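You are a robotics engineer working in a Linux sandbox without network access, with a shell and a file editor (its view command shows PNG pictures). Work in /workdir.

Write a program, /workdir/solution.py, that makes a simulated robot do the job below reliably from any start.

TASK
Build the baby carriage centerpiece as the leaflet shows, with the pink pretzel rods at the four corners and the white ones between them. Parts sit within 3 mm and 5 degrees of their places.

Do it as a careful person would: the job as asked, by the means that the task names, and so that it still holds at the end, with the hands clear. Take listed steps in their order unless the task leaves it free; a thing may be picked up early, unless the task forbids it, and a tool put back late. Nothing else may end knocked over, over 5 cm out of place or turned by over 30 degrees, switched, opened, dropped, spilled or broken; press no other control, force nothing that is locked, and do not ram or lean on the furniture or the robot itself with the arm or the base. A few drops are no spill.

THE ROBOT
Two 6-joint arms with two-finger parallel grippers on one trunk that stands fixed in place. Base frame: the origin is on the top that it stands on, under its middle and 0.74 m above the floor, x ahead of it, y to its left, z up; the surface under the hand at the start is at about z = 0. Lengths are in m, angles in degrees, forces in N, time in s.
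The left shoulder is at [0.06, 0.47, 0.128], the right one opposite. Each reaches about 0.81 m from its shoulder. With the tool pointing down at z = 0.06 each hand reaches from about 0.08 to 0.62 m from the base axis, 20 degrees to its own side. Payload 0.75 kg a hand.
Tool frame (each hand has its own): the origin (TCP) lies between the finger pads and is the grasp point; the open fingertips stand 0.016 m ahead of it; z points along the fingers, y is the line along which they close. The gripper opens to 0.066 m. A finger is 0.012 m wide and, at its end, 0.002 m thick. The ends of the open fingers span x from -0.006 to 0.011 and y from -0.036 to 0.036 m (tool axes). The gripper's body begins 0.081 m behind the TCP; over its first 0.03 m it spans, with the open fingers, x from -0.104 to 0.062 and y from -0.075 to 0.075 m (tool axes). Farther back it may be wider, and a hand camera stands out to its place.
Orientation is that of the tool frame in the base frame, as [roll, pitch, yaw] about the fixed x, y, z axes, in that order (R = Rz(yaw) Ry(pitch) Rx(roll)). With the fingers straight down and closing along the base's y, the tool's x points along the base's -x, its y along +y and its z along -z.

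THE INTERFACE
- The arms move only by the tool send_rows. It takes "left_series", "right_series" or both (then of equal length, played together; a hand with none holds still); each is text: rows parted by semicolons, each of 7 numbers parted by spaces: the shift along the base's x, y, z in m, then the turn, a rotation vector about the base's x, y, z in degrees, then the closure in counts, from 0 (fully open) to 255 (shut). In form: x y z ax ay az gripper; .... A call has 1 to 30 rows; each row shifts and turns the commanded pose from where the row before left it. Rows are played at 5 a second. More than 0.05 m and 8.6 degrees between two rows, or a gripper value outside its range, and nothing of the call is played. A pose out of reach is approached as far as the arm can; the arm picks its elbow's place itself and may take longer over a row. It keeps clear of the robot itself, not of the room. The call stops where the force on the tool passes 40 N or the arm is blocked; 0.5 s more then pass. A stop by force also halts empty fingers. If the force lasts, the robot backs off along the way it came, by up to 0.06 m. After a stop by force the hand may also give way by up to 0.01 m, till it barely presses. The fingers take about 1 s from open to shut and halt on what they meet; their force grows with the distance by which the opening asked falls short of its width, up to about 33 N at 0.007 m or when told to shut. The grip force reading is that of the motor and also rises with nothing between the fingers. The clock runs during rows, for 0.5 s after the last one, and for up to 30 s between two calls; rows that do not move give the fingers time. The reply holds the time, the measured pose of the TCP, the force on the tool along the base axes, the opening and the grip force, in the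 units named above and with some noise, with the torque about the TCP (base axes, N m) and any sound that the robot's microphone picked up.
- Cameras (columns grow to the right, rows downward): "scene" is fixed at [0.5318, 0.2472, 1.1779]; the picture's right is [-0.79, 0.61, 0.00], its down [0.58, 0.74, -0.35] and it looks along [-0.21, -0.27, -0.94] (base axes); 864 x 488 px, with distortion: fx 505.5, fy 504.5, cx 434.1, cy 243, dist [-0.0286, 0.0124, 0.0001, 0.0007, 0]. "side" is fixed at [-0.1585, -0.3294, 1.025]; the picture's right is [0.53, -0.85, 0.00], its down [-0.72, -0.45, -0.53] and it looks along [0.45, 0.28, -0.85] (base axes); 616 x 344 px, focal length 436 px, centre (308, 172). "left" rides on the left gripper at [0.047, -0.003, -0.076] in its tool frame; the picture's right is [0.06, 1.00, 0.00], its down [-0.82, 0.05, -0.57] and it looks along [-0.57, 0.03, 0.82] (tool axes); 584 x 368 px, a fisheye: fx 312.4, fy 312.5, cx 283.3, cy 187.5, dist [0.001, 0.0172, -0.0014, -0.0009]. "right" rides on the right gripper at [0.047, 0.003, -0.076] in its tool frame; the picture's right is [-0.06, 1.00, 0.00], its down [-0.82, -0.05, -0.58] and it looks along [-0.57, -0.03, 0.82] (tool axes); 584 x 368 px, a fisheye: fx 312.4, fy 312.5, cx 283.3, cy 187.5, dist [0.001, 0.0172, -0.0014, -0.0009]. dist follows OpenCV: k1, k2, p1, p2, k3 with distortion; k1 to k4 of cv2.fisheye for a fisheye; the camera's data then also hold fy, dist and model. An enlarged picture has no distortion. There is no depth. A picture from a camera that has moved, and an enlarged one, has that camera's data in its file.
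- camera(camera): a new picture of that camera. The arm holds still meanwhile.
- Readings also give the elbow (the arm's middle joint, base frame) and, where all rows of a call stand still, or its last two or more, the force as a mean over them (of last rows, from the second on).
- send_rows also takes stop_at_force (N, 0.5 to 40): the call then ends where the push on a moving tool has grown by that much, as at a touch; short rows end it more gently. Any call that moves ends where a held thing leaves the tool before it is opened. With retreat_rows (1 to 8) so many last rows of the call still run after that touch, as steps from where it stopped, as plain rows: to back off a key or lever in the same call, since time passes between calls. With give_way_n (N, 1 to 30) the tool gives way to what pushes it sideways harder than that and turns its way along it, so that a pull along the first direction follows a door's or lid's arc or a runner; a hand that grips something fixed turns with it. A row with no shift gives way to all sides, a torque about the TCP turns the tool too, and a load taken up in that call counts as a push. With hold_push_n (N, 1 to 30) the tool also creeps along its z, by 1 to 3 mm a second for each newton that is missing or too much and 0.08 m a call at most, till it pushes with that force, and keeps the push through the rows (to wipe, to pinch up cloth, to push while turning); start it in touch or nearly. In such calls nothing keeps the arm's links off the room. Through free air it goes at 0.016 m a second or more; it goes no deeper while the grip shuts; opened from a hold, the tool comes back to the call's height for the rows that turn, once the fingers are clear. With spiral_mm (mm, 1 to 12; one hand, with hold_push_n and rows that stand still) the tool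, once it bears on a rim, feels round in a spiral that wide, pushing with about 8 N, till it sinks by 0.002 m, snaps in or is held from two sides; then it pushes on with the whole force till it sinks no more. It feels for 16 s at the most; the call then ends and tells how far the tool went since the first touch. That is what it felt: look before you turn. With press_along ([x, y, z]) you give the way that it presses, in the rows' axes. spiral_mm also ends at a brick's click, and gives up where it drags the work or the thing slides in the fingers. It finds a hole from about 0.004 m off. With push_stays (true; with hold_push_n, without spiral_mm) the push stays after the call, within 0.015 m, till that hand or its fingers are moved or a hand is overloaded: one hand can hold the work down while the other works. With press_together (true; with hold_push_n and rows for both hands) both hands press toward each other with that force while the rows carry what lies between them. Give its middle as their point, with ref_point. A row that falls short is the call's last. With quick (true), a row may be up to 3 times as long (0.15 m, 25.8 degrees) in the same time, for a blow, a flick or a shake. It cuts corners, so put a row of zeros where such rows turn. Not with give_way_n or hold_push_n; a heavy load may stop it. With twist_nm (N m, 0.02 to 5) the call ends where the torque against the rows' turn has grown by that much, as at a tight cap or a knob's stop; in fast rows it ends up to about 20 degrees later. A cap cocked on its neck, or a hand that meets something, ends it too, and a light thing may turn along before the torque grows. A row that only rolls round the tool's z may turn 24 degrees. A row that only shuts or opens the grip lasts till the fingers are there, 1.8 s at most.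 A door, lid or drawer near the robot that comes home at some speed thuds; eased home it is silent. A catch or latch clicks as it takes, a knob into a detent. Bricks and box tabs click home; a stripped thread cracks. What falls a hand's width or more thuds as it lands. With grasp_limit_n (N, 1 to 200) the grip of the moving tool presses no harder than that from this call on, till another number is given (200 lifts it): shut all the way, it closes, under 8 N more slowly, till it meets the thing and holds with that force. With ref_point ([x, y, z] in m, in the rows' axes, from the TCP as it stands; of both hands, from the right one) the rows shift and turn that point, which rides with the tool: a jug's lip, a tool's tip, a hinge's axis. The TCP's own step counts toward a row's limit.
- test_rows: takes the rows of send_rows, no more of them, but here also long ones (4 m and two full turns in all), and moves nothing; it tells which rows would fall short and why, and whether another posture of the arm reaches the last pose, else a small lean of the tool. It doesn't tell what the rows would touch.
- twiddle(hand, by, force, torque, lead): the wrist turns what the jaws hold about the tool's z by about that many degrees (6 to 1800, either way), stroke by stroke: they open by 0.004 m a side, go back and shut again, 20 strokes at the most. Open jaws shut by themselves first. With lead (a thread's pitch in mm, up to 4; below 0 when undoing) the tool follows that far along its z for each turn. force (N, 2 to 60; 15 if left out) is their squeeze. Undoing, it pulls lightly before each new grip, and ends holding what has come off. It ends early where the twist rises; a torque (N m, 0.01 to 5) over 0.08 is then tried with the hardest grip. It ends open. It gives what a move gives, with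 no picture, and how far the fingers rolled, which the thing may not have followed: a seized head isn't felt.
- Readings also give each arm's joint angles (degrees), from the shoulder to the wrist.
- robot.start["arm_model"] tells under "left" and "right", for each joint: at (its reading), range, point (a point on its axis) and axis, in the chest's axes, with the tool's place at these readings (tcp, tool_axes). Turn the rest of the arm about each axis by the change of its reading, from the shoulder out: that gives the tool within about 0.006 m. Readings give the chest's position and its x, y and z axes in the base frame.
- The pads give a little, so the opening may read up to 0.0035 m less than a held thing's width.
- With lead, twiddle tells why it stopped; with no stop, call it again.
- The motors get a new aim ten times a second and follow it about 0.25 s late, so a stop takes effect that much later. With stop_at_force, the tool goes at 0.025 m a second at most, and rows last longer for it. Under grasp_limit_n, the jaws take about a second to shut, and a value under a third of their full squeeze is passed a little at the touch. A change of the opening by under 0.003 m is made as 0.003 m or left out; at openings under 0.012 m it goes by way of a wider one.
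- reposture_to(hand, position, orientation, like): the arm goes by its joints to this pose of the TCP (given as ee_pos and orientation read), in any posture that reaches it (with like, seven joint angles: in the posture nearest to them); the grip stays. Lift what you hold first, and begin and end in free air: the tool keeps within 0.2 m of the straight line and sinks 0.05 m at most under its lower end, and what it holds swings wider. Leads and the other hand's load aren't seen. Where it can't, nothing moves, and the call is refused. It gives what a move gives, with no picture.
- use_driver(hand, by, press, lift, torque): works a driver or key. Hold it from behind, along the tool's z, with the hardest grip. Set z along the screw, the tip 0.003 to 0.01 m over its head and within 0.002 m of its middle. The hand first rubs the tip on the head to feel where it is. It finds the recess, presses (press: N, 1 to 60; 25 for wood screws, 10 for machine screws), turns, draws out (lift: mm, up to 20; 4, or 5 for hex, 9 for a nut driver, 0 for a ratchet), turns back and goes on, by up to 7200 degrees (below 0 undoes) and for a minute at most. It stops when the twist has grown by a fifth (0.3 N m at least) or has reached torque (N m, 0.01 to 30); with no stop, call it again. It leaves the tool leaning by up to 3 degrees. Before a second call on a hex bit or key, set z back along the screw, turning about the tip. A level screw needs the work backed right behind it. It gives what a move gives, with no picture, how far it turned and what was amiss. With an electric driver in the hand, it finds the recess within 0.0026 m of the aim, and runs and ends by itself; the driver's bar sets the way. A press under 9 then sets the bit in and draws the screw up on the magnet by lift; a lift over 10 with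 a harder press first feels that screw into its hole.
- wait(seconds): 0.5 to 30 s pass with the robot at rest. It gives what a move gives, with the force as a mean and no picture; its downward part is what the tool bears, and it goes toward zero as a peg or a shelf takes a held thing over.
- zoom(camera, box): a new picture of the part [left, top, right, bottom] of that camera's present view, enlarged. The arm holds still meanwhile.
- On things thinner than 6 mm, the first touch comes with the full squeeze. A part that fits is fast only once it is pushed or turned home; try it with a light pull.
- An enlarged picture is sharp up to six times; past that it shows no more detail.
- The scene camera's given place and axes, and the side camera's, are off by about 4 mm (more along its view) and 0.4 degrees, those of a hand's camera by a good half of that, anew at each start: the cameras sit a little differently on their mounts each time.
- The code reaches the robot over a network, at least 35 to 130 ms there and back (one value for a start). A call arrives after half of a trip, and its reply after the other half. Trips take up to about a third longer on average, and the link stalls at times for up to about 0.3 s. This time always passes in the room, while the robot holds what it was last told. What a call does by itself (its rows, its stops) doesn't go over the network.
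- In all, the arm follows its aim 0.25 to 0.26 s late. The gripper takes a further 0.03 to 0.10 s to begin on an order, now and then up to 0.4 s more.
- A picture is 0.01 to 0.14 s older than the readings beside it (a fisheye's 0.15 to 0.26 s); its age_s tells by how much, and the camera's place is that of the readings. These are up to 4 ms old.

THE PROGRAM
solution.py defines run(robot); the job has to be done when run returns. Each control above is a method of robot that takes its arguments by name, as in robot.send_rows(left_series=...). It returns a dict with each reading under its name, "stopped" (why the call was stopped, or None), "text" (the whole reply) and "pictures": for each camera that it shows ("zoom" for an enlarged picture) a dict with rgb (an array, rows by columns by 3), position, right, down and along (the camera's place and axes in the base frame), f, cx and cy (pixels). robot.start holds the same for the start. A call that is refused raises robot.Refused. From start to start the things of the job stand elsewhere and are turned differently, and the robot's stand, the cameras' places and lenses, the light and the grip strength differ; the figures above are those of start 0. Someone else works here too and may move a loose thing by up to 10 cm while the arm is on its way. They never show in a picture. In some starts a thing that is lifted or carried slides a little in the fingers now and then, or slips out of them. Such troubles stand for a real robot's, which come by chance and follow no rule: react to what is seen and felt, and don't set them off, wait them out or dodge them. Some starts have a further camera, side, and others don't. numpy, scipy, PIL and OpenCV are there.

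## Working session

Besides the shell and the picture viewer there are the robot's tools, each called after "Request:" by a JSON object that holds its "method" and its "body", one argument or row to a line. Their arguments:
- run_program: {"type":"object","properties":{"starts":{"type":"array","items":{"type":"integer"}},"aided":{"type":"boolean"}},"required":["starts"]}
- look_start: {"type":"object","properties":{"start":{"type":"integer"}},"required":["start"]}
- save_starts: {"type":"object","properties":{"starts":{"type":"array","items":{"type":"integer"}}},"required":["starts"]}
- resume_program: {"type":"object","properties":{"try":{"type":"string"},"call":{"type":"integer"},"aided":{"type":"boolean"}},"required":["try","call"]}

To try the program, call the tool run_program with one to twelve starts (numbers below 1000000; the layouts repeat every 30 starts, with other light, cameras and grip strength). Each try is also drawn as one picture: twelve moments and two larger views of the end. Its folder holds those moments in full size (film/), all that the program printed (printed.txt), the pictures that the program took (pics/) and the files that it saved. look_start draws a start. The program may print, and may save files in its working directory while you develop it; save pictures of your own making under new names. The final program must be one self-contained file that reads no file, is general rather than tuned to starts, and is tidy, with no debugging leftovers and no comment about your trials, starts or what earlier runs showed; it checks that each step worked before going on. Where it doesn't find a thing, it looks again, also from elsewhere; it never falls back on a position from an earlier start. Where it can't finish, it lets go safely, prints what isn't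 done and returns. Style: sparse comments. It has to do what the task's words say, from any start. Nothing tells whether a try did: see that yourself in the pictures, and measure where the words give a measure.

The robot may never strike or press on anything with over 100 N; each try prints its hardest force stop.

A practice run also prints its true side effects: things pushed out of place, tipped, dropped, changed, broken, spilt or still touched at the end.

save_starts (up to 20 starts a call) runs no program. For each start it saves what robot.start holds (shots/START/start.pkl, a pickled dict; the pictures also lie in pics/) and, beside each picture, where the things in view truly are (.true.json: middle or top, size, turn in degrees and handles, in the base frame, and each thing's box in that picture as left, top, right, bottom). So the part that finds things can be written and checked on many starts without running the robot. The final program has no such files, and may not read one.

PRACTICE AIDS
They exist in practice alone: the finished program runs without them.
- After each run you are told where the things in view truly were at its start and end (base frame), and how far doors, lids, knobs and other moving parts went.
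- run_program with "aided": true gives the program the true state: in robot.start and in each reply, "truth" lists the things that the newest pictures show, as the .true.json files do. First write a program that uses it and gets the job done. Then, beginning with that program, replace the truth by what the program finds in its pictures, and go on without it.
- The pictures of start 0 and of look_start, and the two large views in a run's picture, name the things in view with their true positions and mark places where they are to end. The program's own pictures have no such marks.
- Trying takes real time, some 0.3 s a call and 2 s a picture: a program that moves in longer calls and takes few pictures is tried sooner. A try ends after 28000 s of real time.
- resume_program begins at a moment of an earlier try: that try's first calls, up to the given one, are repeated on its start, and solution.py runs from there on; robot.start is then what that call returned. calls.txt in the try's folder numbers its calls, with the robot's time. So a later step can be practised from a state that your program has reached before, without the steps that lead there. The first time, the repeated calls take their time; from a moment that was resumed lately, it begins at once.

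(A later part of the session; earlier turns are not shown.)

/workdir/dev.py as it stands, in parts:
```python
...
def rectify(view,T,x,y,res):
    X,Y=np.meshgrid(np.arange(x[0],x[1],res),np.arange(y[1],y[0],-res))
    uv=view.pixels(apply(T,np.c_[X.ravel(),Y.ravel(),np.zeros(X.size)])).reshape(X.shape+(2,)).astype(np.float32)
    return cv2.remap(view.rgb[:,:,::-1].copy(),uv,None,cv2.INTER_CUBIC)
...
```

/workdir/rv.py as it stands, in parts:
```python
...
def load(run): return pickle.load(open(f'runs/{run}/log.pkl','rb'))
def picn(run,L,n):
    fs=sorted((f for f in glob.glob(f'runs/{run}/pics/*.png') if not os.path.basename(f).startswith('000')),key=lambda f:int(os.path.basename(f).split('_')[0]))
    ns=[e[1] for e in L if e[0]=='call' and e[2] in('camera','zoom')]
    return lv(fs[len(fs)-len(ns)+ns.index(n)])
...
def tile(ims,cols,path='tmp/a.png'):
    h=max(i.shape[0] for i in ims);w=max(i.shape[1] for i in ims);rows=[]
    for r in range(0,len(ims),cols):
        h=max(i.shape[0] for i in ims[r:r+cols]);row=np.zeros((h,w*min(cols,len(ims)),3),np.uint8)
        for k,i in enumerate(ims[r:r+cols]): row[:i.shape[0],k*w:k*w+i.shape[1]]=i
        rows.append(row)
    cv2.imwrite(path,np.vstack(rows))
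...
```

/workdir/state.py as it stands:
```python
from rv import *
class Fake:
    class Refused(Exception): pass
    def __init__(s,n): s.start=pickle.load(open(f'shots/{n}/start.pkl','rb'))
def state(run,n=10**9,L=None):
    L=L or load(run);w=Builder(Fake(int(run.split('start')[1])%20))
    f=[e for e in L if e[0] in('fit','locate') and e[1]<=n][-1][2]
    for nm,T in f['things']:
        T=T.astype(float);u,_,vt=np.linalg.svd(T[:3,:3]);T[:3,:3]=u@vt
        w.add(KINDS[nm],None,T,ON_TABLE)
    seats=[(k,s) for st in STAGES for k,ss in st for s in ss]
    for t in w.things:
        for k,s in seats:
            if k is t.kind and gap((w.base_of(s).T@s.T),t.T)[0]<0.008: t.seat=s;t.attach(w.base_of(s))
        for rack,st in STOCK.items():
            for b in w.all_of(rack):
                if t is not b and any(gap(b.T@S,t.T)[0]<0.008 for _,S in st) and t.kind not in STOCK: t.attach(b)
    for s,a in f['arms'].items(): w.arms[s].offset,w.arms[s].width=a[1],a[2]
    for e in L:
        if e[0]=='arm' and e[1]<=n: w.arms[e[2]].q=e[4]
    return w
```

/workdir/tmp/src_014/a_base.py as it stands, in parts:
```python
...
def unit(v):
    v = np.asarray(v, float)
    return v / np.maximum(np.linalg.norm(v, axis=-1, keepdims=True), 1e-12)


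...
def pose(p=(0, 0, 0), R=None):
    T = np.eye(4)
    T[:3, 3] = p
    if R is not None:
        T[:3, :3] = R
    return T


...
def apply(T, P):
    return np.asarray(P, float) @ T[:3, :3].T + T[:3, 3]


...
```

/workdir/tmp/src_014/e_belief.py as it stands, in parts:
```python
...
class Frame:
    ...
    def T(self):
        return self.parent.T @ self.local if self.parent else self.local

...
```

View /workdir/runs/014_start34/film.png

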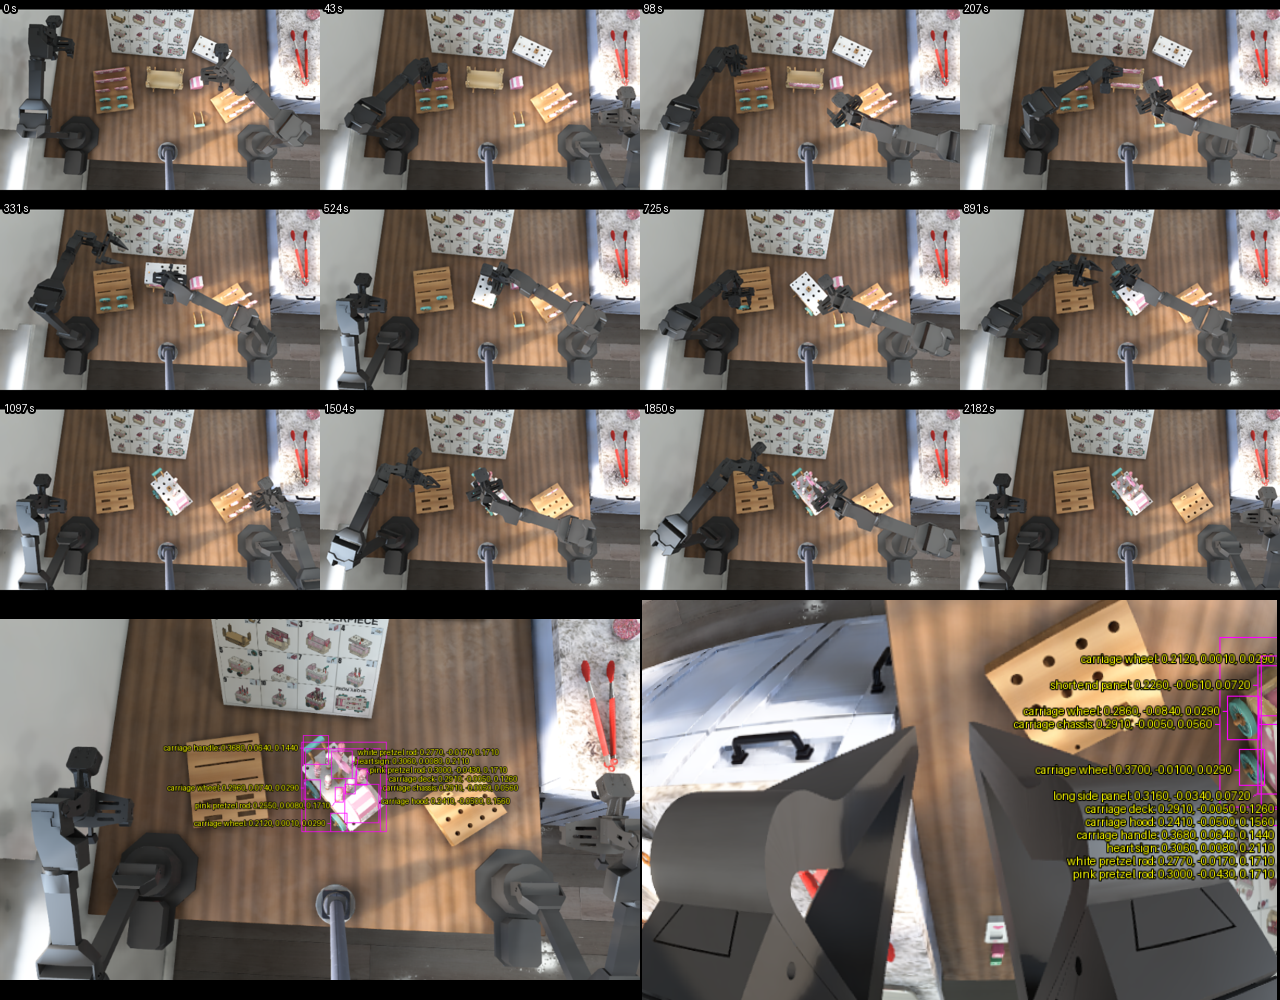

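```bash
cd /workdir; grep -v vantage runs/014_start2/trace.txt | cut -c1-150 | head -40; for r in 34 41; do echo == $r; grep -E "TROUBLE|jumped|census|shove|detour|refind|moved|STOP|redness" runs/014_start$r/trace.txt | cut -c1-170; done
```

```text
6 12s survey scene chassis 0.81
7 12s survey scene panel rack 0.8
8 12s survey scene rod rack 0.77
8 12s redness [ 0.12  0.27 -0.02 -0.02  0.29 -0.02  0.19  0.04]
9 12s survey scene deck 0.9
10 12s survey scene leaflet 0.66
11 12s survey scene hood 0.84
12 12s survey scene handle 0.92
14 12s survey side rod rack 0.62
14 12s redness [0.07 0.36 0.05 0.05  nan 0.03 0.4  0.27]
18 33s survey right rod rack 0.49
18 33s redness [  nan  0.29 -0.02  0.03   nan  0.    0.28  0.12]
22 43s survey right rod rack 0.65
22 43s redness [  nan   nan -0.02 -0.02   nan -0.02  0.15  0.21]
28 58s survey left rod rack 0.12
32 74s survey left rod rack 0.0
37 80s survey right rod rack 0.54
37 80s redness [  nan  0.25 -0.   -0.02  0.36  0.02  0.25  0.22]
43 87s survey right rod rack 0.31
51 103s survey left rod rack 0.2
54 113s survey left rod rack 0.0
56 120s survey right rod rack 0.0
61 135s survey right rod rack 0.07
69 152s survey left rod rack 0.39
77 168s survey left rod rack 0.1
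== 34
9 13s redness [0.06 0.24 0.06 0.07  nan 0.05 0.19 0.31]
15 13s redness [0.18 0.48 0.11 0.05 0.43 0.18 0.49 0.41]
289 474s shove [ 0.28 -0.  ] -135.0 right deck [8 8] [0.73 1.96]
315 533s shoved [-1.01  1.77  0.   -0.   -0.   -1.51]
318 537s jumped deck 0.03 0.79 [ 0.    0.06  4.89 -1.09 -0.16  0.12]
324 548s jumped deck 0.05 0.93 [-0.62 -0.1  -5.01  1.29 -2.51 -1.79]
364 603s jumped deck 0.43 0.63 [-0.02  0.01  0.56  0.28  1.1  -0.05]
428 746s jumped deck 0.4 0.79 [ 0.05  0.35  1.13 -3.56  0.18  0.53]
432 752s jumped deck 0.64 0.81 [-0.02 -1.33  6.79  2.69  0.5   0.43]
444 768s jumped deck 0.64 0.92 [-0.11 -0.06 -5.51 -1.37 -0.71  0.33]
551 952s jumped white rod 0.57 0.69 [-9.7  -6.75 -2.41 -3.17  5.38  0.13]
576 1013s jumped white rod 0.42 0.58 [-4.13  4.52  0.94  2.22  2.06 -0.15]
577 1013s jumped white rod 0.16 0.65 [ 0.5  -3.83  4.82 -1.87  1.64 -0.21]
579 1018s jumped white rod 0.47 0.61 [11.79  3.13 -7.28  1.54 -7.01  0.76]
581 1018s jumped white rod 0.24 0.59 [-13.43  -4.95   5.82  -2.37   6.53  -0.3 ]
583 1021s jumped white rod 0.52 0.65 [ 21.5    7.61  -4.99   3.49 -10.96  -0.11]
586 1021s jumped white rod 0.26 0.62 [-14.23  -3.99  11.08  -2.04   7.49  -0.63]
589 1026s jumped white rod 0.49 0.66 [18.98  5.51 -9.58  2.68 -9.33  0.39]
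597 1032s jumped white rod 0.22 0.63 [-15.38   1.97   5.85   0.6    6.77  -0.97]
598 1032s jumped white rod 0.19 0.87 [-4.45 -7.79  9.71 -3.72  3.74 -0.14]
697 1195s jumped white rod 0.62 0.78 [ 0.35  2.67  6.72  1.54 -0.37  0.02]
731 1256s jumped pink rod 0.18 0.73 [-11.66  14.93   5.16   7.67   5.96  -0.18]
744 1270s jumped pink rod 0.53 0.69 [-2.45  0.74  2.43  0.77  1.44 -0.  ]
775 1343s jumped pink rod 0.53 0.69 [-2.36  1.4   1.43  1.58  2.53 -0.12]
815 1414s jumped pink rod 0.41 0.58 [ 2.58 -2.78 -2.86  0.26  0.04  0.39]
817 1418s jumped pink rod 0.29 0.57 [-2.85  2.67  2.39 -0.95 -0.67  0.17]
818 1418s jumped pink rod 0.4 0.56 [ 2.84 -2.57 -2.61  1.2   0.95 -0.29]
819 1418s jumped pink rod 0.26 0.67 [ 1.96  1.39  2.1  -1.27 -2.76  0.29]
823 1424s jumped pink rod 0.39 0.57 [-0.52 -1.57 -2.7   0.99  1.66 -0.47]
824 1424s jumped pink rod 0.45 0.67 [ 0.27  0.82  2.23 -1.54 -1.94 -0.24]
826 1428s jumped pink rod 0.52 0.68 [-15.84   5.17  -5.71   1.82   6.84   0.19]
827 1428s jumped pink rod 0.29 0.53 [ 24.58 -16.6   10.47  -7.57 -11.25   0.42]
828 1428s jumped pink rod 0.11 0.71 [-8.99 10.93  1.64  5.12  4.19 -0.09]
831 1432s jumped pink rod 0.39 0.61 [ 1.21 -2.02 -3.18  1.89  1.76  1.33]
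832 1432s jumped pink rod 0.12 0.71 [ 0.73  0.63  3.52 -2.38 -2.74 -0.42]
835 1436s jumped pink rod 0.38 0.6 [ 0.51 -1.8  -2.85  2.2   2.48  0.22]
836 1436s jumped pink rod 0.1 0.67 [ 0.62  1.08  2.92 -1.7  -2.27 -0.04]
1057 1703s jumped deck 0.57 0.73 [ 0.49 -0.24 -1.93 -0.1   0.36 -0.33]
1130 1770s jumped sign 0.62 0.81 [ 0.91  1.26  1.48  0.57 -0.89 -0.31]
1208 1860s jumped deck 0.08 0.77 [-0.3   0.75  1.79  0.51 -0.1  -0.32]
1214 1867s jumped deck 0.02 0.76 [-0.03 -0.15  0.01 -1.63 -0.48  0.27]
1252 1904s jumped pink rod 0.5 0.68 [ 0.6   0.95 -4.73 -2.04 -1.35  0.45]
1415 2127s jumped sign 0.59 0.75 [-2.88 -1.86  1.7  -0.71  0.84 -0.24]
== 41
10 20s redness [0.   0.04 0.   0.   0.02 0.   0.05 0.1 ]
16 20s redness [0.18 0.42 0.1  0.07 0.4  0.1  0.41 0.37]
210 349s shove [ 0.32 -0.  ] 63.0 left deck [2.17 3.53] [1.02 1.46]
227 396s shoved [-2.9   2.79  0.    0.   -0.   -0.95]
282 516s jumped wheel 0.49 0.86 [-0.08 -0.89  2.35 -0.01  0.07 -0.23]
338 571s shove [0.26 0.03] -135.0 left deck [8 8] [0.7  2.11]
341 571s jumped hood 0.37 0.56 [0.84 1.33 0.01 0.   0.02 0.31]
363 628s shoved [ 1.73  2.63  0.01 -0.01 -0.   -1.38]
364 628s jumped chassis 0.44 0.6 [ 1.85 -5.49 -0.06 -0.01 -0.01  0.37]
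374 648s jumped chassis 0.55 0.67 [1.29 0.41 0.03 0.   0.01 0.89]
405 706s jumped deck 0.15 0.9 [-0.09  0.04 -0.82  0.23  0.16 -0.28]
587 1054s jumped white rod 0.55 0.67 [ 1.25  1.92 -1.63  1.21 -0.83 -0.31]
589 1057s jumped white rod 0.5 0.62 [-0.95 -3.57  0.85 -1.71  0.52 -0.02]
590 1057s jumped white rod 0.54 0.68 [ 6.87 14.07  2.23  8.4  -4.23 -0.14]
593 1062s jumped white rod 0.38 0.69 [ -5.84 -13.73   0.33  -7.29   3.23   0.15]
594 1062s jumped white rod 0.49 0.64 [-0.53  2.84 -2.79 -0.79  1.42 -0.47]
597 1068s jumped white rod 0.51 0.65 [-0.69 -4.14  2.67 -0.46 -0.3  -0.21]
598 1068s jumped white rod 0.54 0.68 [ 1.05  3.93 -1.17  1.91 -0.43 -0.59]
604 1075s jumped white rod 0.56 0.7 [ 7.18 12.17  1.33  6.37 -3.88  0.56]
607 1080s jumped white rod 0.56 0.7 [ 5.95 10.67  1.59  6.16 -3.4  -1.08]
642 1148s jumped white rod 0.54 0.66 [-0.84 -0.1  -3.24  0.68 -2.05  0.11]
708 1280s jumped white rod 0.53 0.66 [  6.35 -11.13  -4.19  -4.19  -3.09  -0.02]
783 1428s jumped pink rod 0.33 0.58 [ 9.85 -5.67  1.07 -2.22 -3.8   0.05]
784 1428s jumped pink rod 0.28 0.78 [-10.33   5.18   1.7    2.07   4.29  -0.23]
787 1432s jumped pink rod 0.43 0.62 [ 7.81 -4.42 -1.14 -1.22 -2.07 -0.03]
788 1432s jumped pink rod 0.33 0.78 [-7.71  4.44  1.45  1.24  2.16 -0.13]
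1016 1795s jumped deck 0.65 0.77 [ 0.7   0.03 -4.41  0.27 -0.07  0.85]
1175 2003s jumped deck 0.16 0.92 [-1.6   0.04  2.1  -0.29 -0.24  0.01]
1200 2035s jumped white rod 0.45 0.67 [-0.31 -0.22 -6.01  1.58  2.13 -0.18]
1221 2072s jumped white rod 0.61 0.74 [ 0.57  0.34  4.91 -1.19 -0.84  0.18]
1234 2102s jumped white rod 0.61 0.76 [-0.76 -4.86  1.57 -2.67  0.34  0.06]
1235 2102s jumped white rod 0.37 0.69 [-1.89  5.99 -2.44  3.36  0.92 -0.08]
1306 2211s jumped pink rod 0.56 0.8 [-1.52 -0.3  -1.42 -0.45 -0.41 -0.05]
1336 2250s jumped pink rod 0.61 0.74 [-0.51  0.21  0.99 -0.62  0.37  0.3 ]
1353 2275s jumped pink rod 0.55 0.77 [-1.69  1.71 -0.19  1.14  1.13 -0.01]
1356 2278s jumped pink rod 0.58 0.71 [ 6.36 -6.01 -6.64 -4.41 -4.43 -0.13]
1358 2278s jumped pink rod 0.34 0.76 [-5.7   3.76  5.51  2.97  4.   -0.2 ]
1377 2298s jumped pink rod 0.59 0.75 [-0.25  0.04 -2.19  1.23  1.28 -0.1 ]
1402 2339s jumped pink rod 0.59 0.74 [-1.26 -0.86  0.64 -1.27  0.16  0.15]
1421 2355s jumped pink rod 0.62 0.77 [ 1.26 -2.3   0.95 -1.18 -0.66 -0.11]
1439 2372s jumped pink rod 0.61 0.76 [ 1.31 -2.68  0.61 -1.51 -0.76 -0.13]
1443 2376s jumped pink rod 0.64 0.79 [ 0.49 -1.55 -0.06 -0.97 -0.35 -0.22]
1448 2379s jumped pink rod 0.56 0.78 [ 1.39 -2.61 -0.27 -1.31 -0.69 -0.31]
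1467 2396s jumped pink rod 0.63 0.76 [ 1.15 -2.08  0.51 -1.05 -0.59 -0.15]
1476 2407s TROUBLE the pink rod does not go in
1502 2429s jumped pink rod 0.6 0.77 [-1.75  1.28 -1.98  1.77  1.58 -0.07]
1528 2453s jumped pink rod 0.61 0.78 [ 0.85 -1.43  0.47  0.01 -0.05 -0.14]
1556 2478s jumped pink rod 0.53 0.75 [-0.24 -0.4  -0.75  0.67  0.64 -0.18]
1558 2483s TROUBLE the pink rod does not go in
1580 2502s jumped pink rod 0.63 0.81 [ 0.39 -1.   -0.46 -0.24 -0.04 -0.29]
1602 2522s jumped pink rod 0.64 0.77 [ 1.18 -1.79  0.4  -0.64 -0.49 -0.22]
1611 2529s jumped pink rod 0.61 0.81 [ 0.44 -0.8  -0.63  0.02 -0.   -0.07]
1626 2542s jumped pink rod 0.63 0.79 [0.42 0.8  1.23 1.65 0.33 0.34]
1639 2557s TROUBLE the pink rod does not go in
1660 2580s jumped pink rod 0.5 0.7 [ 1.06 -0.48 -4.91  0.56 -0.11 -0.5 ]
1661 2580s jumped pink rod 0.47 0.74 [ 1.4  -0.25  3.34 -0.94 -1.32  0.06]
1681 2605s jumped pink rod 0.51 0.69 [ 5.32 -9.42 -4.21 -3.77 -2.42 -0.24]
1682 2605s jumped pink rod 0.16 0.81 [-2.97  8.27  4.99  3.67  1.05  0.44]
1686 2609s jumped pink rod 0.55 0.72 [ 1.07 -0.58 -3.13  0.08 -0.43 -0.64]
```

```bash
cd /workdir && awk '$1>=545 && $1<=625' runs/014_start34/trace.txt | cut -c1-150 | grep -v jumped; ./py rv.py 014_start34 551 575 576 577 579 581 583 586 597 598 731 817 s=400 c=4
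```

```text
546 945s watch ['11'] [22.8   0.49] 0.31 [-0.08 -0.08 -0.18]
549 948s watch ['11', '11'] [14.94  1.71] 0.18 [ 0.2 -0.5  0.2]
549 948s peck 0 -5.06
552 952s watch ['11', '11'] [0.43 1.59] 0.3 [-0.13  2.41 -0.13]
556 958s inspect white rod True [-0.58 -0.17  0.57 -0.31  0.28  0.12] 0.65 0.42 doubt 0.16
556 958s plan white rod right 0.2 [ 20. -34.   6.] tilt 30.0
562 978s close in white rod [True, True] [ -0.23   0.3  -45.34   0.18   0.13  -0.14]
564 982s close in white rod [True, True] [ -0.27   0.36 -23.21  -0.02  -0.1   -0.11]
569 992s gripped white rod 13.4 [-0.34 -0.38  0.44  0.09 -0.03 -0.09]
570 995s lifted 13.4
570 995s vantage left [-0.07  0.25  0.18] hidden 0.0 score 0.89
577 1013s watch ['11', '11', '11', '11'] [39.74  3.98] 2.58 [ 0.78 -1.84 -0.51]
581 1018s watch ['11', '10', '11'] [24.77  2.37] 1.94 [0.36 1.04 0.24]
586 1021s watch ['11', '10', '10', '11'] [26.5   8.21] 1.98 [-3.94  1.35 -0.49]
592 1026s watch ['11', '10', '10', '10'] [13.76 20.64] 3.56 [-9.28  5.01  0.3 ]
598 1032s watch ['11', '10', '11', '11'] [38.58 19.87] 2.24 [11.82 -6.6  -0.27]
602 1038s watch ['11', '10', '11'] [21.53 11.88] 0.26 [ 3.85 -2.08 -1.28]
602 1038s peck 0 1.53
606 1042s watch ['11', '10'] [22.58  1.56] 0.22 [-0.08 -0.14 -0.46]
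610 1046s watch ['11', '10'] [22.49  1.93] 0.21 [-0.23  0.1  -0.12]
614 1051s watch ['11', '10'] [24.99  1.54] 0.21 [-0.1  -0.28 -0.25]
618 1054s watch ['11', '10', '11'] [21.45  2.85] 0.24 [ 0.64 -1.36 -0.97]
618 1054s peck 1 1.45
620 1057s watch ['11'] [22.65  0.2 ] 0.34 [-0.11 -0.1   0.52]
624 1059s watch ['11', '10', '11'] [14.92  1.35] 0.54 [-0.64  0.32 -0.13]
624 1059s peck 2 -5.08
```

View /workdir/tmp/a.png

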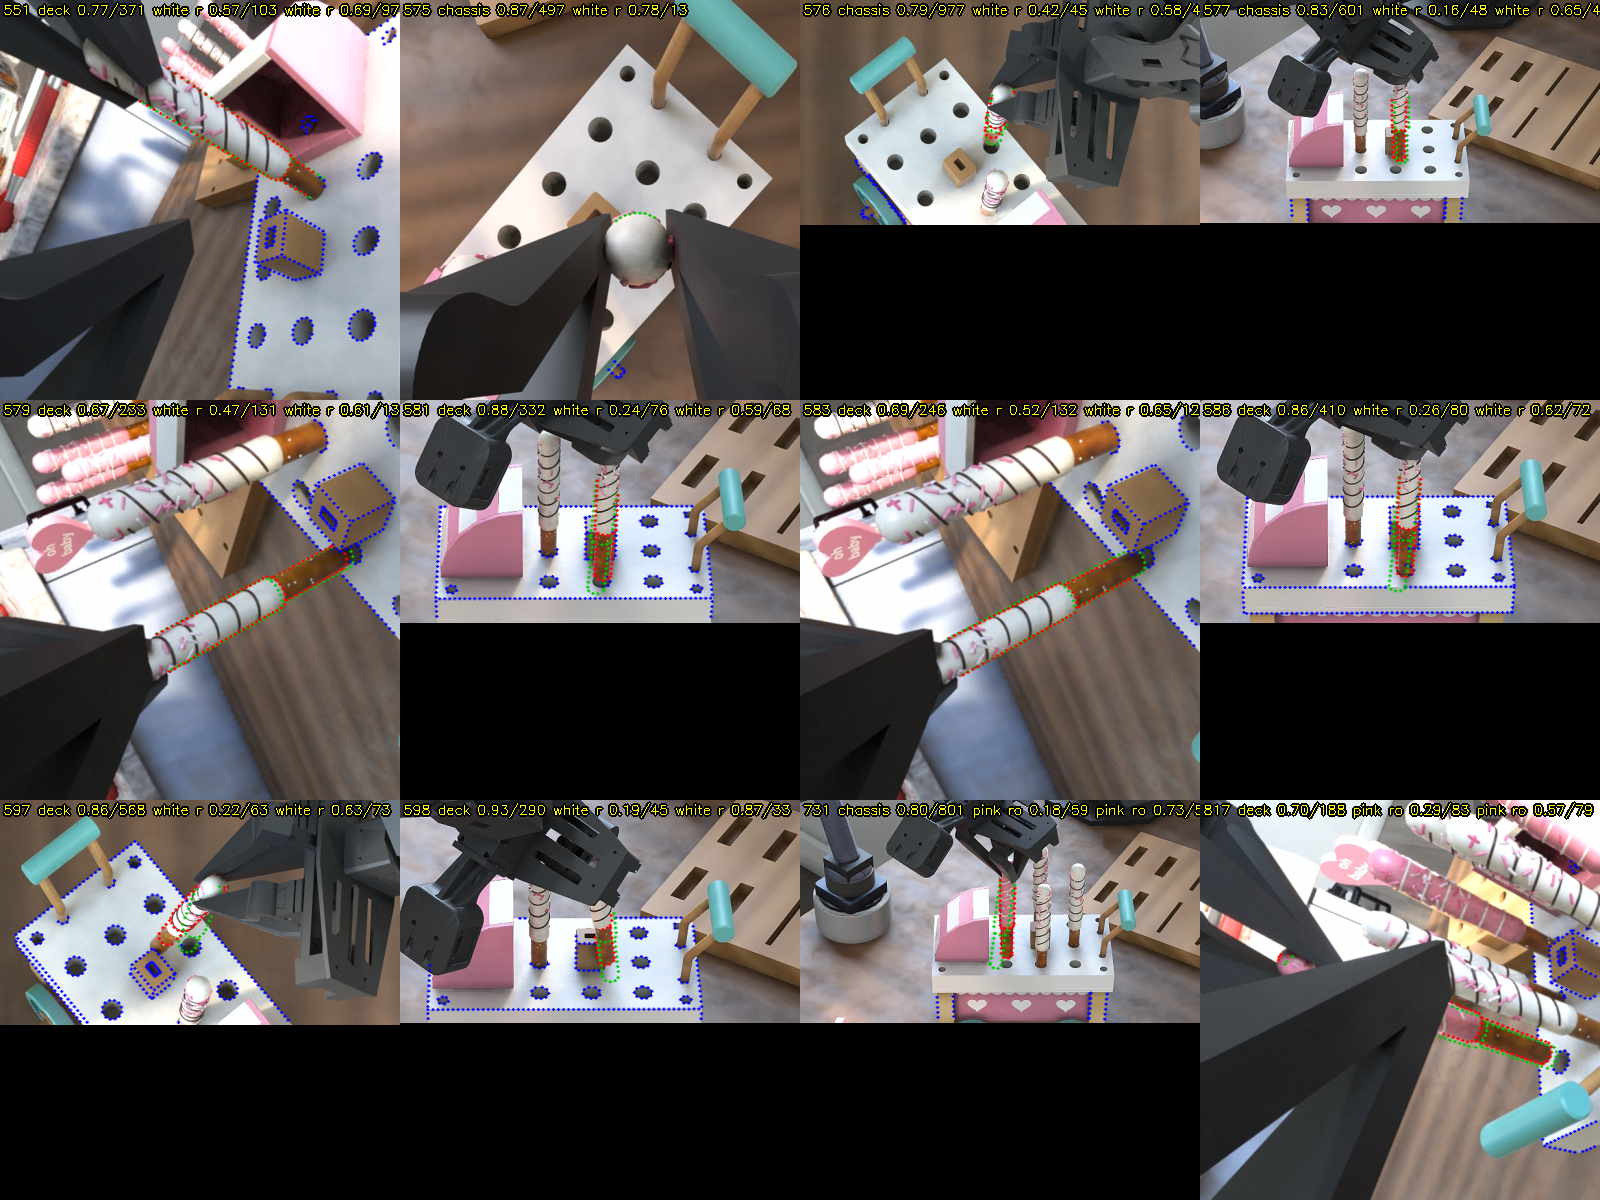

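```bash
cd /workdir && cat > tmp/t1.py <<'EOF'
from rv import *
ims=[]
for run,ns in(('014_start34',[551,579,620,700,790]),('014_start41',[590,640,780,1300,1402])):
    L=load(run)
    for n in ns:
        fs=[e for e in L if e[0]=='fit' and e[1]>=n and 'rod' in e[2]['kind'] and 'rack' not in e[2]['kind'] and e[2]['cam']=='left' and e[2]['count']>80]
        n,f=fs[0][1],fs[0][2];v=picn(run,L,n);v.T=f['camT'];T=f['T']
        d=unit(v.T[:3,3]-apply(T,(0,0,.05)));z=T[:3,2];x=unit(np.cross(z,d))
        P=pose(T[:3,3],np.c_[x,z,np.cross(x,z)])
        im=rectify(v,P,(-.012,.012),(-.008,.135),.00016)
        for r in(-7.5,7.5):
            for zz in range(44,122,8): cv2.circle(im,(int((r+12)/.16),int((135-zz)/.16)),1,(255,0,0),-1)
        for r in(-5.95,5.95):
            for zz in range(0,44,8): cv2.circle(im,(int((r+12)/.16),int((135-zz)/.16)),1,(255,0,0),-1)
        cv2.putText(im,f"{n} {f['support']:.2f} el{np.degrees(np.arcsin(d@z)):.0f}",(2,12),0,.45,(0,255,255));ims.append(im)
os.remove('tmp/a.png');tile(ims,10)
EOF
./py tmp/t1.py; cp tmp/a.png tmp/b.png; ./py rv.py 014_start34 317 318 323 324 428 432 444 1208 1214 014_start41 364 405 1016 s=400 c=4
```

```text
(no output)
```

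View /workdir/tmp/b.png

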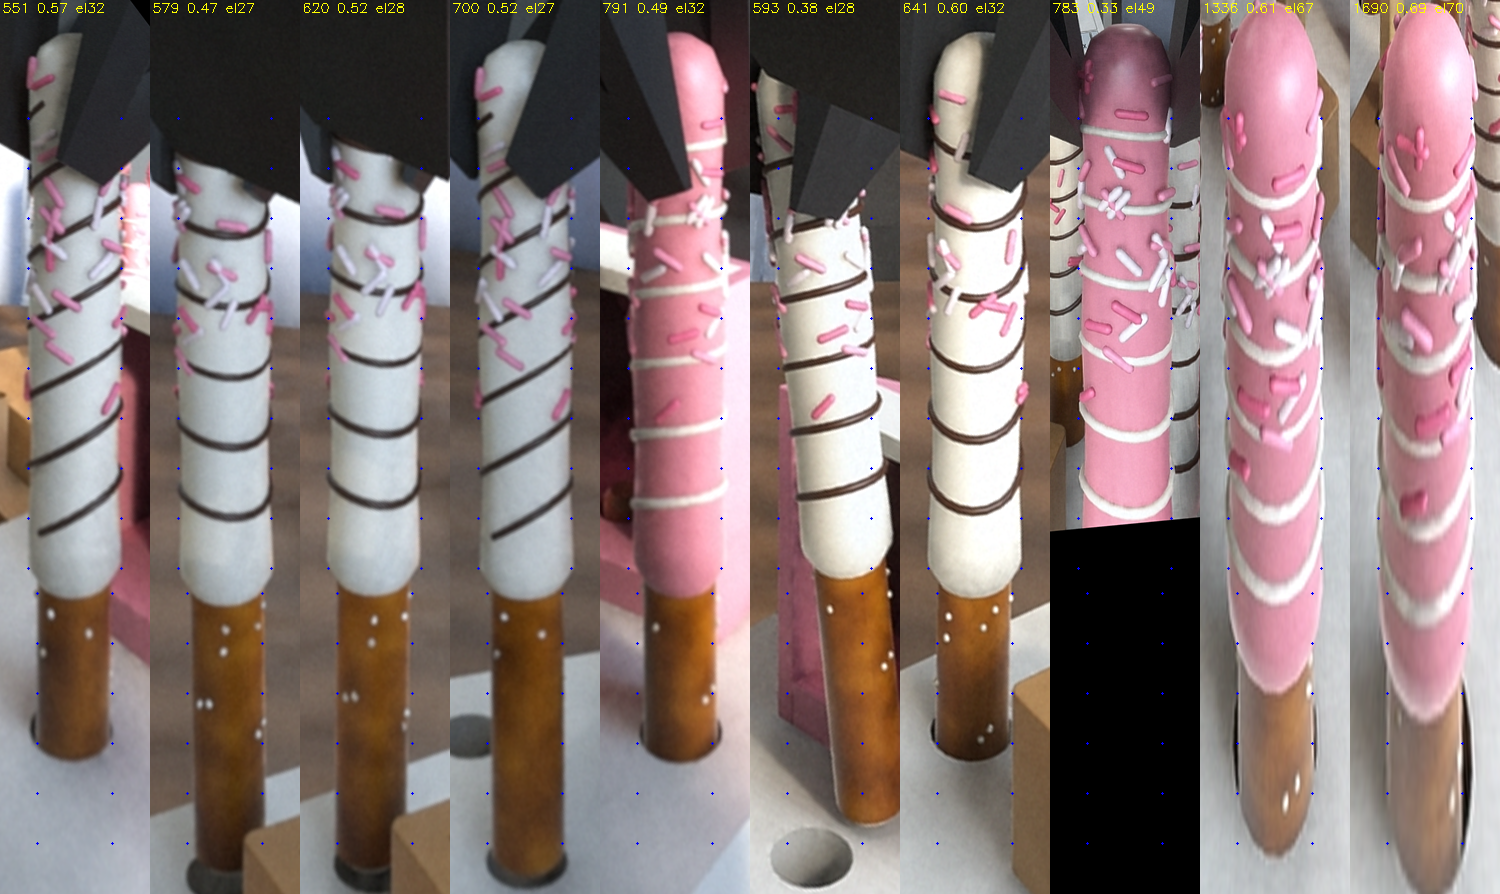

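View /workdir/tmp/a.png

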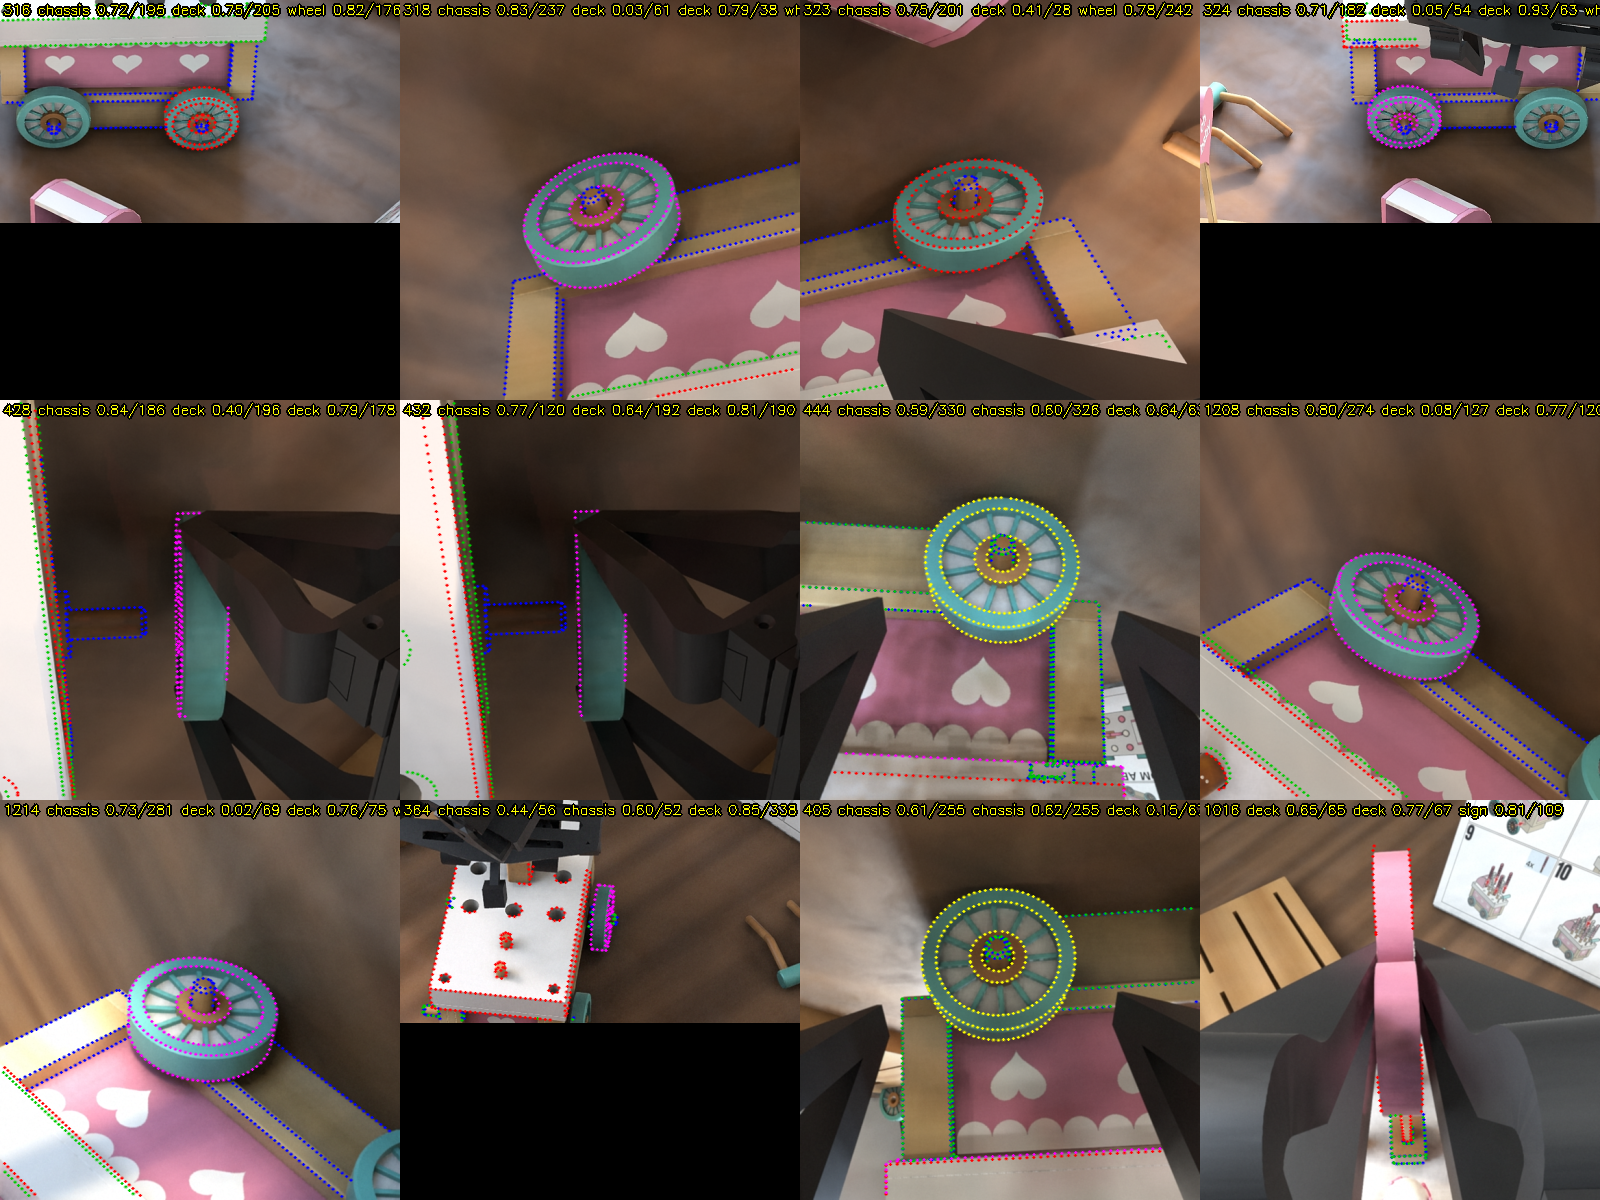

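```bash
cd /workdir && cat calib.py tmp/t6.py; awk '$1>=1330 && $1<=1400' runs/014_start41/trace.txt | cut -c1-130 | grep -v jumped | head -30; grep -h "inspect" runs/014_start34/trace.txt | cut -c1-130 | tail -34
```

```text
from dev import *
def all_lines(shape,eye):
    lines=[(a,b) for a,b,w in shape.lines]
    for a,b,r0,r1,w in shape.outlines:
        L=np.linalg.norm(b-a);k=(b-a)/L;z=(eye-a)@k;out=eye-a-z*k
        c=np.clip((r0+(r1-r0)/L*z)/max(np.linalg.norm(out),1e-9),-.999,.999)
        for s in(1,-1):
            n=c*unit(out)+s*np.sqrt(1-c*c)*np.cross(k,unit(out));lines.append((a+r0*n,b+r1*n))
    return np.array([l[0] for l in lines]),np.array([l[1] for l in lines])
def bundle(make,par,free,groups,iters=(4,3,2,1.5,1.2,1.0),sig=1.0,verbose=True):
    """groups: list of dict(T, views, others, cov). par in mm."""
    par=dict(par);p0=dict(par);nf=len(free)
    for px in iters:
        sh=make(par);shp=[make({**par,k:par[k]+0.05}) for k in free]
        N=nf+6*len(groups);H=np.zeros((N,N));b=np.zeros(N);tot=0;hit=0
        for gi,g in enumerate(groups):
            sl=slice(nf+6*gi,nf+6*gi+6)
            H[sl,sl]+=np.linalg.inv(g.get('cov',spread(10,10,10,5,5,5)))
            for v in g['views']:
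                e=Edges(sh,g['T'],v,g.get('others',()),step=3)
                if len(e.P)<4: continue
                eye=apply(inv(g['T']),v.T[:3,3]);A,B=all_lines(sh,eye)
                d=B-A;fr=np.clip(((e.P[:,None]-A)*d).sum(2)/((d*d).sum(1)+1e-15),0,1)
                dist=np.linalg.norm(A+fr[...,None]*d-e.P[:,None],axis=2)+1e-4*(1-np.abs(e.along@unit(d).T));i=dist.argmin(1);fr=fr[np.arange(len(i)),i][:,None]
                Js=np.zeros((len(i),N))
                for k,s2 in enumerate(shp):
                    A2,B2=all_lines(s2,eye);Js[:,k]=(((A2-A)[i]*(1-fr)+(B2-B)[i]*fr)*e.J[:,:3]).sum(1)/0.05
                Js[:,sl]=e.J
                o,m=e.peaks(px*2.5,1.0);vote=m*np.exp(-.5*(o/px)**2);t=vote.sum(1);w=t/(t+.25)
                r=(vote*o).sum(1)/(t+1e-9)
                H+=Js.T@(Js*w[:,None]);b+=Js.T@(w*r);tot+=len(w);hit+=w.sum()/0.8
        H[:nf,:nf]+=np.eye(nf)/sig**2;b[:nf]-=np.array([par[k]-p0[k] for k in free])/sig**2
        x=np.linalg.solve(H,b)
        for k,n in enumerate(free): par[n]+=x[k]
        for gi,g in enumerate(groups): g['T']=g['T']@twist(x[nf+6*gi:nf+6*gi+6])
    sd=np.sqrt(np.diag(np.linalg.inv(H)))
    if verbose: print(f'support {hit/tot:.2f}',' '.join(f'{n}={par[n]:.2f}({sd[k]:.2f})' for k,n in enumerate(free)))
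    return par
def acquire(sh,T,views,reach=40,others=(),cov=spread(6,6,6,4,4,4),count=4,r=4*MM):
    best=None
    for T1 in shift_search(sh,T,views[0],reach,others,count):
        f=Fit(sh,T1,views[:1],cov,others,reach=r)
        if len(views)>1: f=Fit(sh,f.T,views,cov,others,reach=1.5*MM)
        if best is None or f.support>best.support: best=f
    return best
def m(*a): return np.array(a,float)*MM
from state import *
from calib import bundle
def groups(kind,runs,cams=('left','right'),least=0.5,most=14,sel=lambda f:True):
    G=[]
    for run in runs:
        L=load(run)
        for e in L:
            if e[0]=='fit' and e[2]['kind']==kind and e[2]['cam'] in cams and e[2]['support']>least and e[2]['count']>50 and sel(e[2]):
                f=e[2];v=picn(run,L,e[1]);v.T=f['camT']
                oth=[(KINDS[nm].shape,T.astype(float)) for j,(nm,T) in enumerate(f['things']) if j!=f['idx']]+[(hand_mask(a[2]),fk(s,a[0]+a[1])) for s,a in f['arms'].items()]
                G.append(dict(T=f['T'],views=[v],others=oth,cov=spread(2,2,2,1,1,1),n=(run,e[1])))
    return [G[i] for i in np.unique(np.linspace(0,len(G)-1,most).astype(int))]
def handle(p):
    g=np.array([p['gx'],0,p['gz']])
    s=Shape().tube(mm(*g)-mm(0,p['gl'],0),mm(*g)+mm(0,p['gl'],0),p['gr']*MM,TEAL)
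    for y in(-20,20):
        s.tube(mm(0,y,0),mm(0,y,p['k']),p['r']*MM,DOWEL,rings=(1,0));s.tube(mm(0,y,p['k']),mm(g[0],y,g[2]),p['r']*MM,DOWEL,rings=(0,0))
    return s
if __name__=='__main__':
    G=groups('handle',['013_start11','013_start15'],most=20);print([g['n'][1] for g in G])
    p=bundle(handle,dict(gx=23,gz=70.5,gl=27,gr=7.5,k=44,r=3.3),['gx','gz','gl','gr','k','r'],G)
    ims=[]
    for g in G[::2][:8]:
        v=g['views'][0];c=v.pixels(apply(g['T'],(0,0,0.035)))[0];s=min(v.f*0.055/np.linalg.norm(apply(g['T'],(0,0,0.035))-v.T[:3,3]),200)
        ims.append(draw(v,[(handle(p),g['T'])],190/s,others=g['others'],step=7,crop=(max(c[0]-s,0),max(c[1]-s,0),c[0]+s,c[1]+s)))
    tile(ims,4)
1331 2238s inspect pink rod True [ 0.42  0.24  0.8  -0.4  -0.45  0.13] 1.06 0.6 doubt 0.23
1331 2238s plan pink rod left 0.01 [58. 34.  6.] tilt 15.0
1336 2250s close in pink rod [True, True] [ -0.21  -1.59 -44.64  -0.38   0.19   0.6 ]
1338 2253s close in pink rod [True, True] [  0.03  -0.46 -22.16   0.06   0.03  -0.03]
1344 2264s gripped pink rod 13.3 [-0.4  -0.29  0.01  0.02 -0.1  -0.01]
1345 2266s lifted 13.3
1345 2266s vantage right [ 0.03 -0.2   0.21] hidden 0.0 score -0.03
1348 2270s watch ['11', '11'] [35.33  2.28] 0.35 [-0.77  0.36  0.06]
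1353 2275s watch ['11', '11', '11'] [27.49  3.44] 1.56 [ 1.21 -1.32  0.05]
1358 2278s watch ['11', '11', '10', '11'] [22.09  2.85] 1.41 [-0.23  1.29 -0.25]
1361 2281s watch ['10', '11'] [23.7   0.65] 0.3 [ 0.15 -0.18  0.04]
1364 2285s watch ['11', '11'] [14.1   1.65] 0.3 [-0.57  0.    0.22]
1364 2285s peck 0 -5.9
1367 2288s watch ['11', '11'] [1.94 0.17] 0.35 [ 0.28 -0.29 -0.29]
1370 2290s watch ['11', '11'] [1.81 0.71] 0.34 [-0.83  0.27 -0.19]
1373 2293s watch ['11', '11'] [1.72 0.74] 0.35 [-0.64  0.13 -0.23]
1378 2298s inspect pink rod True [-0.42  0.44  2.59  0.16 -0.16 -0.04] 2.67 0.23 doubt 0.44
1378 2298s vantage left [0.   0.17 0.2 ] hidden 0.0 score 0.2
1380 2303s vantage right [ 0.04 -0.16  0.2 ] hidden 0.0 score 0.29
1382 2307s inspect pink rod True [-0.64 -0.28  2.95 -1.09 -0.82 -0.15] 3.45 1.37 doubt 0.3
1382 2307s plan pink rod left 0.01 [58. 34.  6.] tilt 15.0
1387 2319s close in pink rod [True, None] [ -0.33   0.06 -45.38   0.13   0.17   0.17]
1389 2321s close in pink rod [True, None] [ -0.52   0.05 -21.59   0.08   0.01   0.05]
1394 2330s gripped pink rod 13.3 [-0.01 -0.47  0.16 -0.09  0.01  0.14]
1395 2333s lifted 13.3
1395 2333s vantage right [ 0.04 -0.16  0.24] hidden 0.0 score 0.2
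1398 2336s watch ['11', '11'] [36.93  0.26] 0.52 [ 1.09 -1.04 -0.  ]
636 1072s inspect white rod True [-0.37  0.33  0.9  -0.34  0.15 -0.03] 1.16 0.37 doubt 0.18
676 1149s inspect white rod True [-0.67  0.69  0.88  0.34 -0.13  0.18] 1.24 0.36 doubt 0.17
712 1211s inspect white rod True [-0.2   0.37  0.83 -0.08  0.43  0.05] 0.99 0.44 doubt 0.21
751 1280s inspect pink rod True [ 1.35  0.63  1.01 -0.06 -0.44 -0.03] 1.5 0.44 doubt 0.18
796 1367s inspect pink rod True [ 0.87  0.14  1.39  0.2  -0.18  0.01] 1.55 0.26 doubt 0.15
840 1442s inspect pink rod True [ 0.12 -0.56  1.62 -0.48 -0.15  0.06] 1.62 0.5 doubt 0.2
878 1524s inspect pink rod True [-1.2   0.2   0.92 -0.46  0.4   0.07] 1.38 0.61 doubt 0.27
1146 1785s inspect sign True [-0.66  0.58 -1.99  2.03 -0.01  0.68] 3.25 2.14 doubt 0.39
1149 1790s inspect sign True [-0.8   0.67 -1.76  2.04  0.06  0.64] 3.05 2.14 doubt 0.28
1203 1850s inspect sign True [-0.21  0.29 -1.89 -0.26  0.32  0.36] 2.03 0.55 doubt 0.24
1205 1850s inspect wheel True [ 0.14  0.3  -0.12 -0.11 -0.42 -0.13] 0.35 0.17 doubt 0.24
1208 1860s inspect wheel True [-0.03 -0.28 -0.55 -0.29  0.03  0.06] 0.62 0.29 doubt 0.36
1211 1860s inspect wheel True [ 0.01 -0.31 -1.33  0.1  -0.   -0.24] 1.36 0.26 doubt 0.49
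1214 1867s inspect wheel True [-0.38  0.28 -1.05  0.06  0.03 -0.14] 1.15 0.15 doubt 0.16
1215 1867s inspect deck True [ 0.52  0.27 -0.28  0.46  0.06  0.46] 0.61 0.65 doubt 0.36
1217 1867s inspect hood True [ 0.71 -0.43 -0.67 -0.26 -0.41  0.14] 0.88 0.5 doubt 0.13
1219 1867s inspect handle True [-0.49  0.53  0.42  0.18  2.64  0.07] 1.38 2.65 doubt 0.12
1222 1867s inspect sign True [ 0.68  0.19 -3.08 -0.12 -0.24  0.17] 3.12 0.31 doubt 0.26
1226 1878s inspect sign True [ 0.11  0.5  -2.28 -0.04 -0.04  0.28] 2.34 0.28 doubt 0.3
1228 1878s inspect white rod True [ 0.22  0.11  1.26 -0.28 -0.37  0.01] 1.34 0.46 doubt 0.16
1231 1878s inspect pink rod True [ 0.4   0.68  2.5   0.39  0.75 -0.1 ] 2.79 0.84 doubt 0.4
1234 1886s inspect pink rod True [ 0.17  0.83  2.33  0.35  0.84 -0.59] 2.61 0.92 doubt 0.25
1236 1886s inspect white rod True [-0.76  0.35  1.33 -0.14  0.1  -0.09] 1.56 0.17 doubt 0.35
1238 1886s inspect white rod True [-0.9  -0.    1.27  0.25  0.17  0.19] 1.48 0.3 doubt 0.18
1240 1886s inspect pink rod True [ 0.82 -0.8   1.44  0.06  0.14  0.13] 1.94 0.15 doubt 0.15
1242 1886s inspect white rod True [ 0.32  0.54  1.32  0.1  -0.14  0.15] 1.4 0.17 doubt 0.17
1244 1886s inspect pink rod True [-0.21 -0.46  1.45 -0.28 -0.21  0.11] 1.52 0.35 doubt 0.17
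1246 1886s inspect pink rod True [-0.44 -0.29  0.66  0.03  0.01  0.19] 0.85 0.03 doubt 0.21
1285 1958s inspect pink rod True [-0.37  0.35  0.18  0.14  0.1  -0.11] 0.37 0.17 doubt 0.24
1329 2027s inspect sign True [ 0.09 -0.14 -2.41  0.55 -2.63  0.21] 4.66 2.69 doubt 0.34
1332 2033s inspect sign True [ 0.03 -0.51 -2.38  0.5  -2.65  0.02] 4.79 2.7 doubt 0.3
1396 2097s inspect sign True [-0.02 -0.02 -2.51  0.63  2.53  0.03] 4.64 2.61 doubt 0.26
1399 2102s inspect sign True [-0.15  0.19 -2.34  0.8   2.65 -0.19] 4.6 2.77 doubt 0.24
1459 2162s inspect sign True [-0.57 -0.15 -2.3  -0.04  0.01  0.11] 2.37 0.12 doubt 0.27
```

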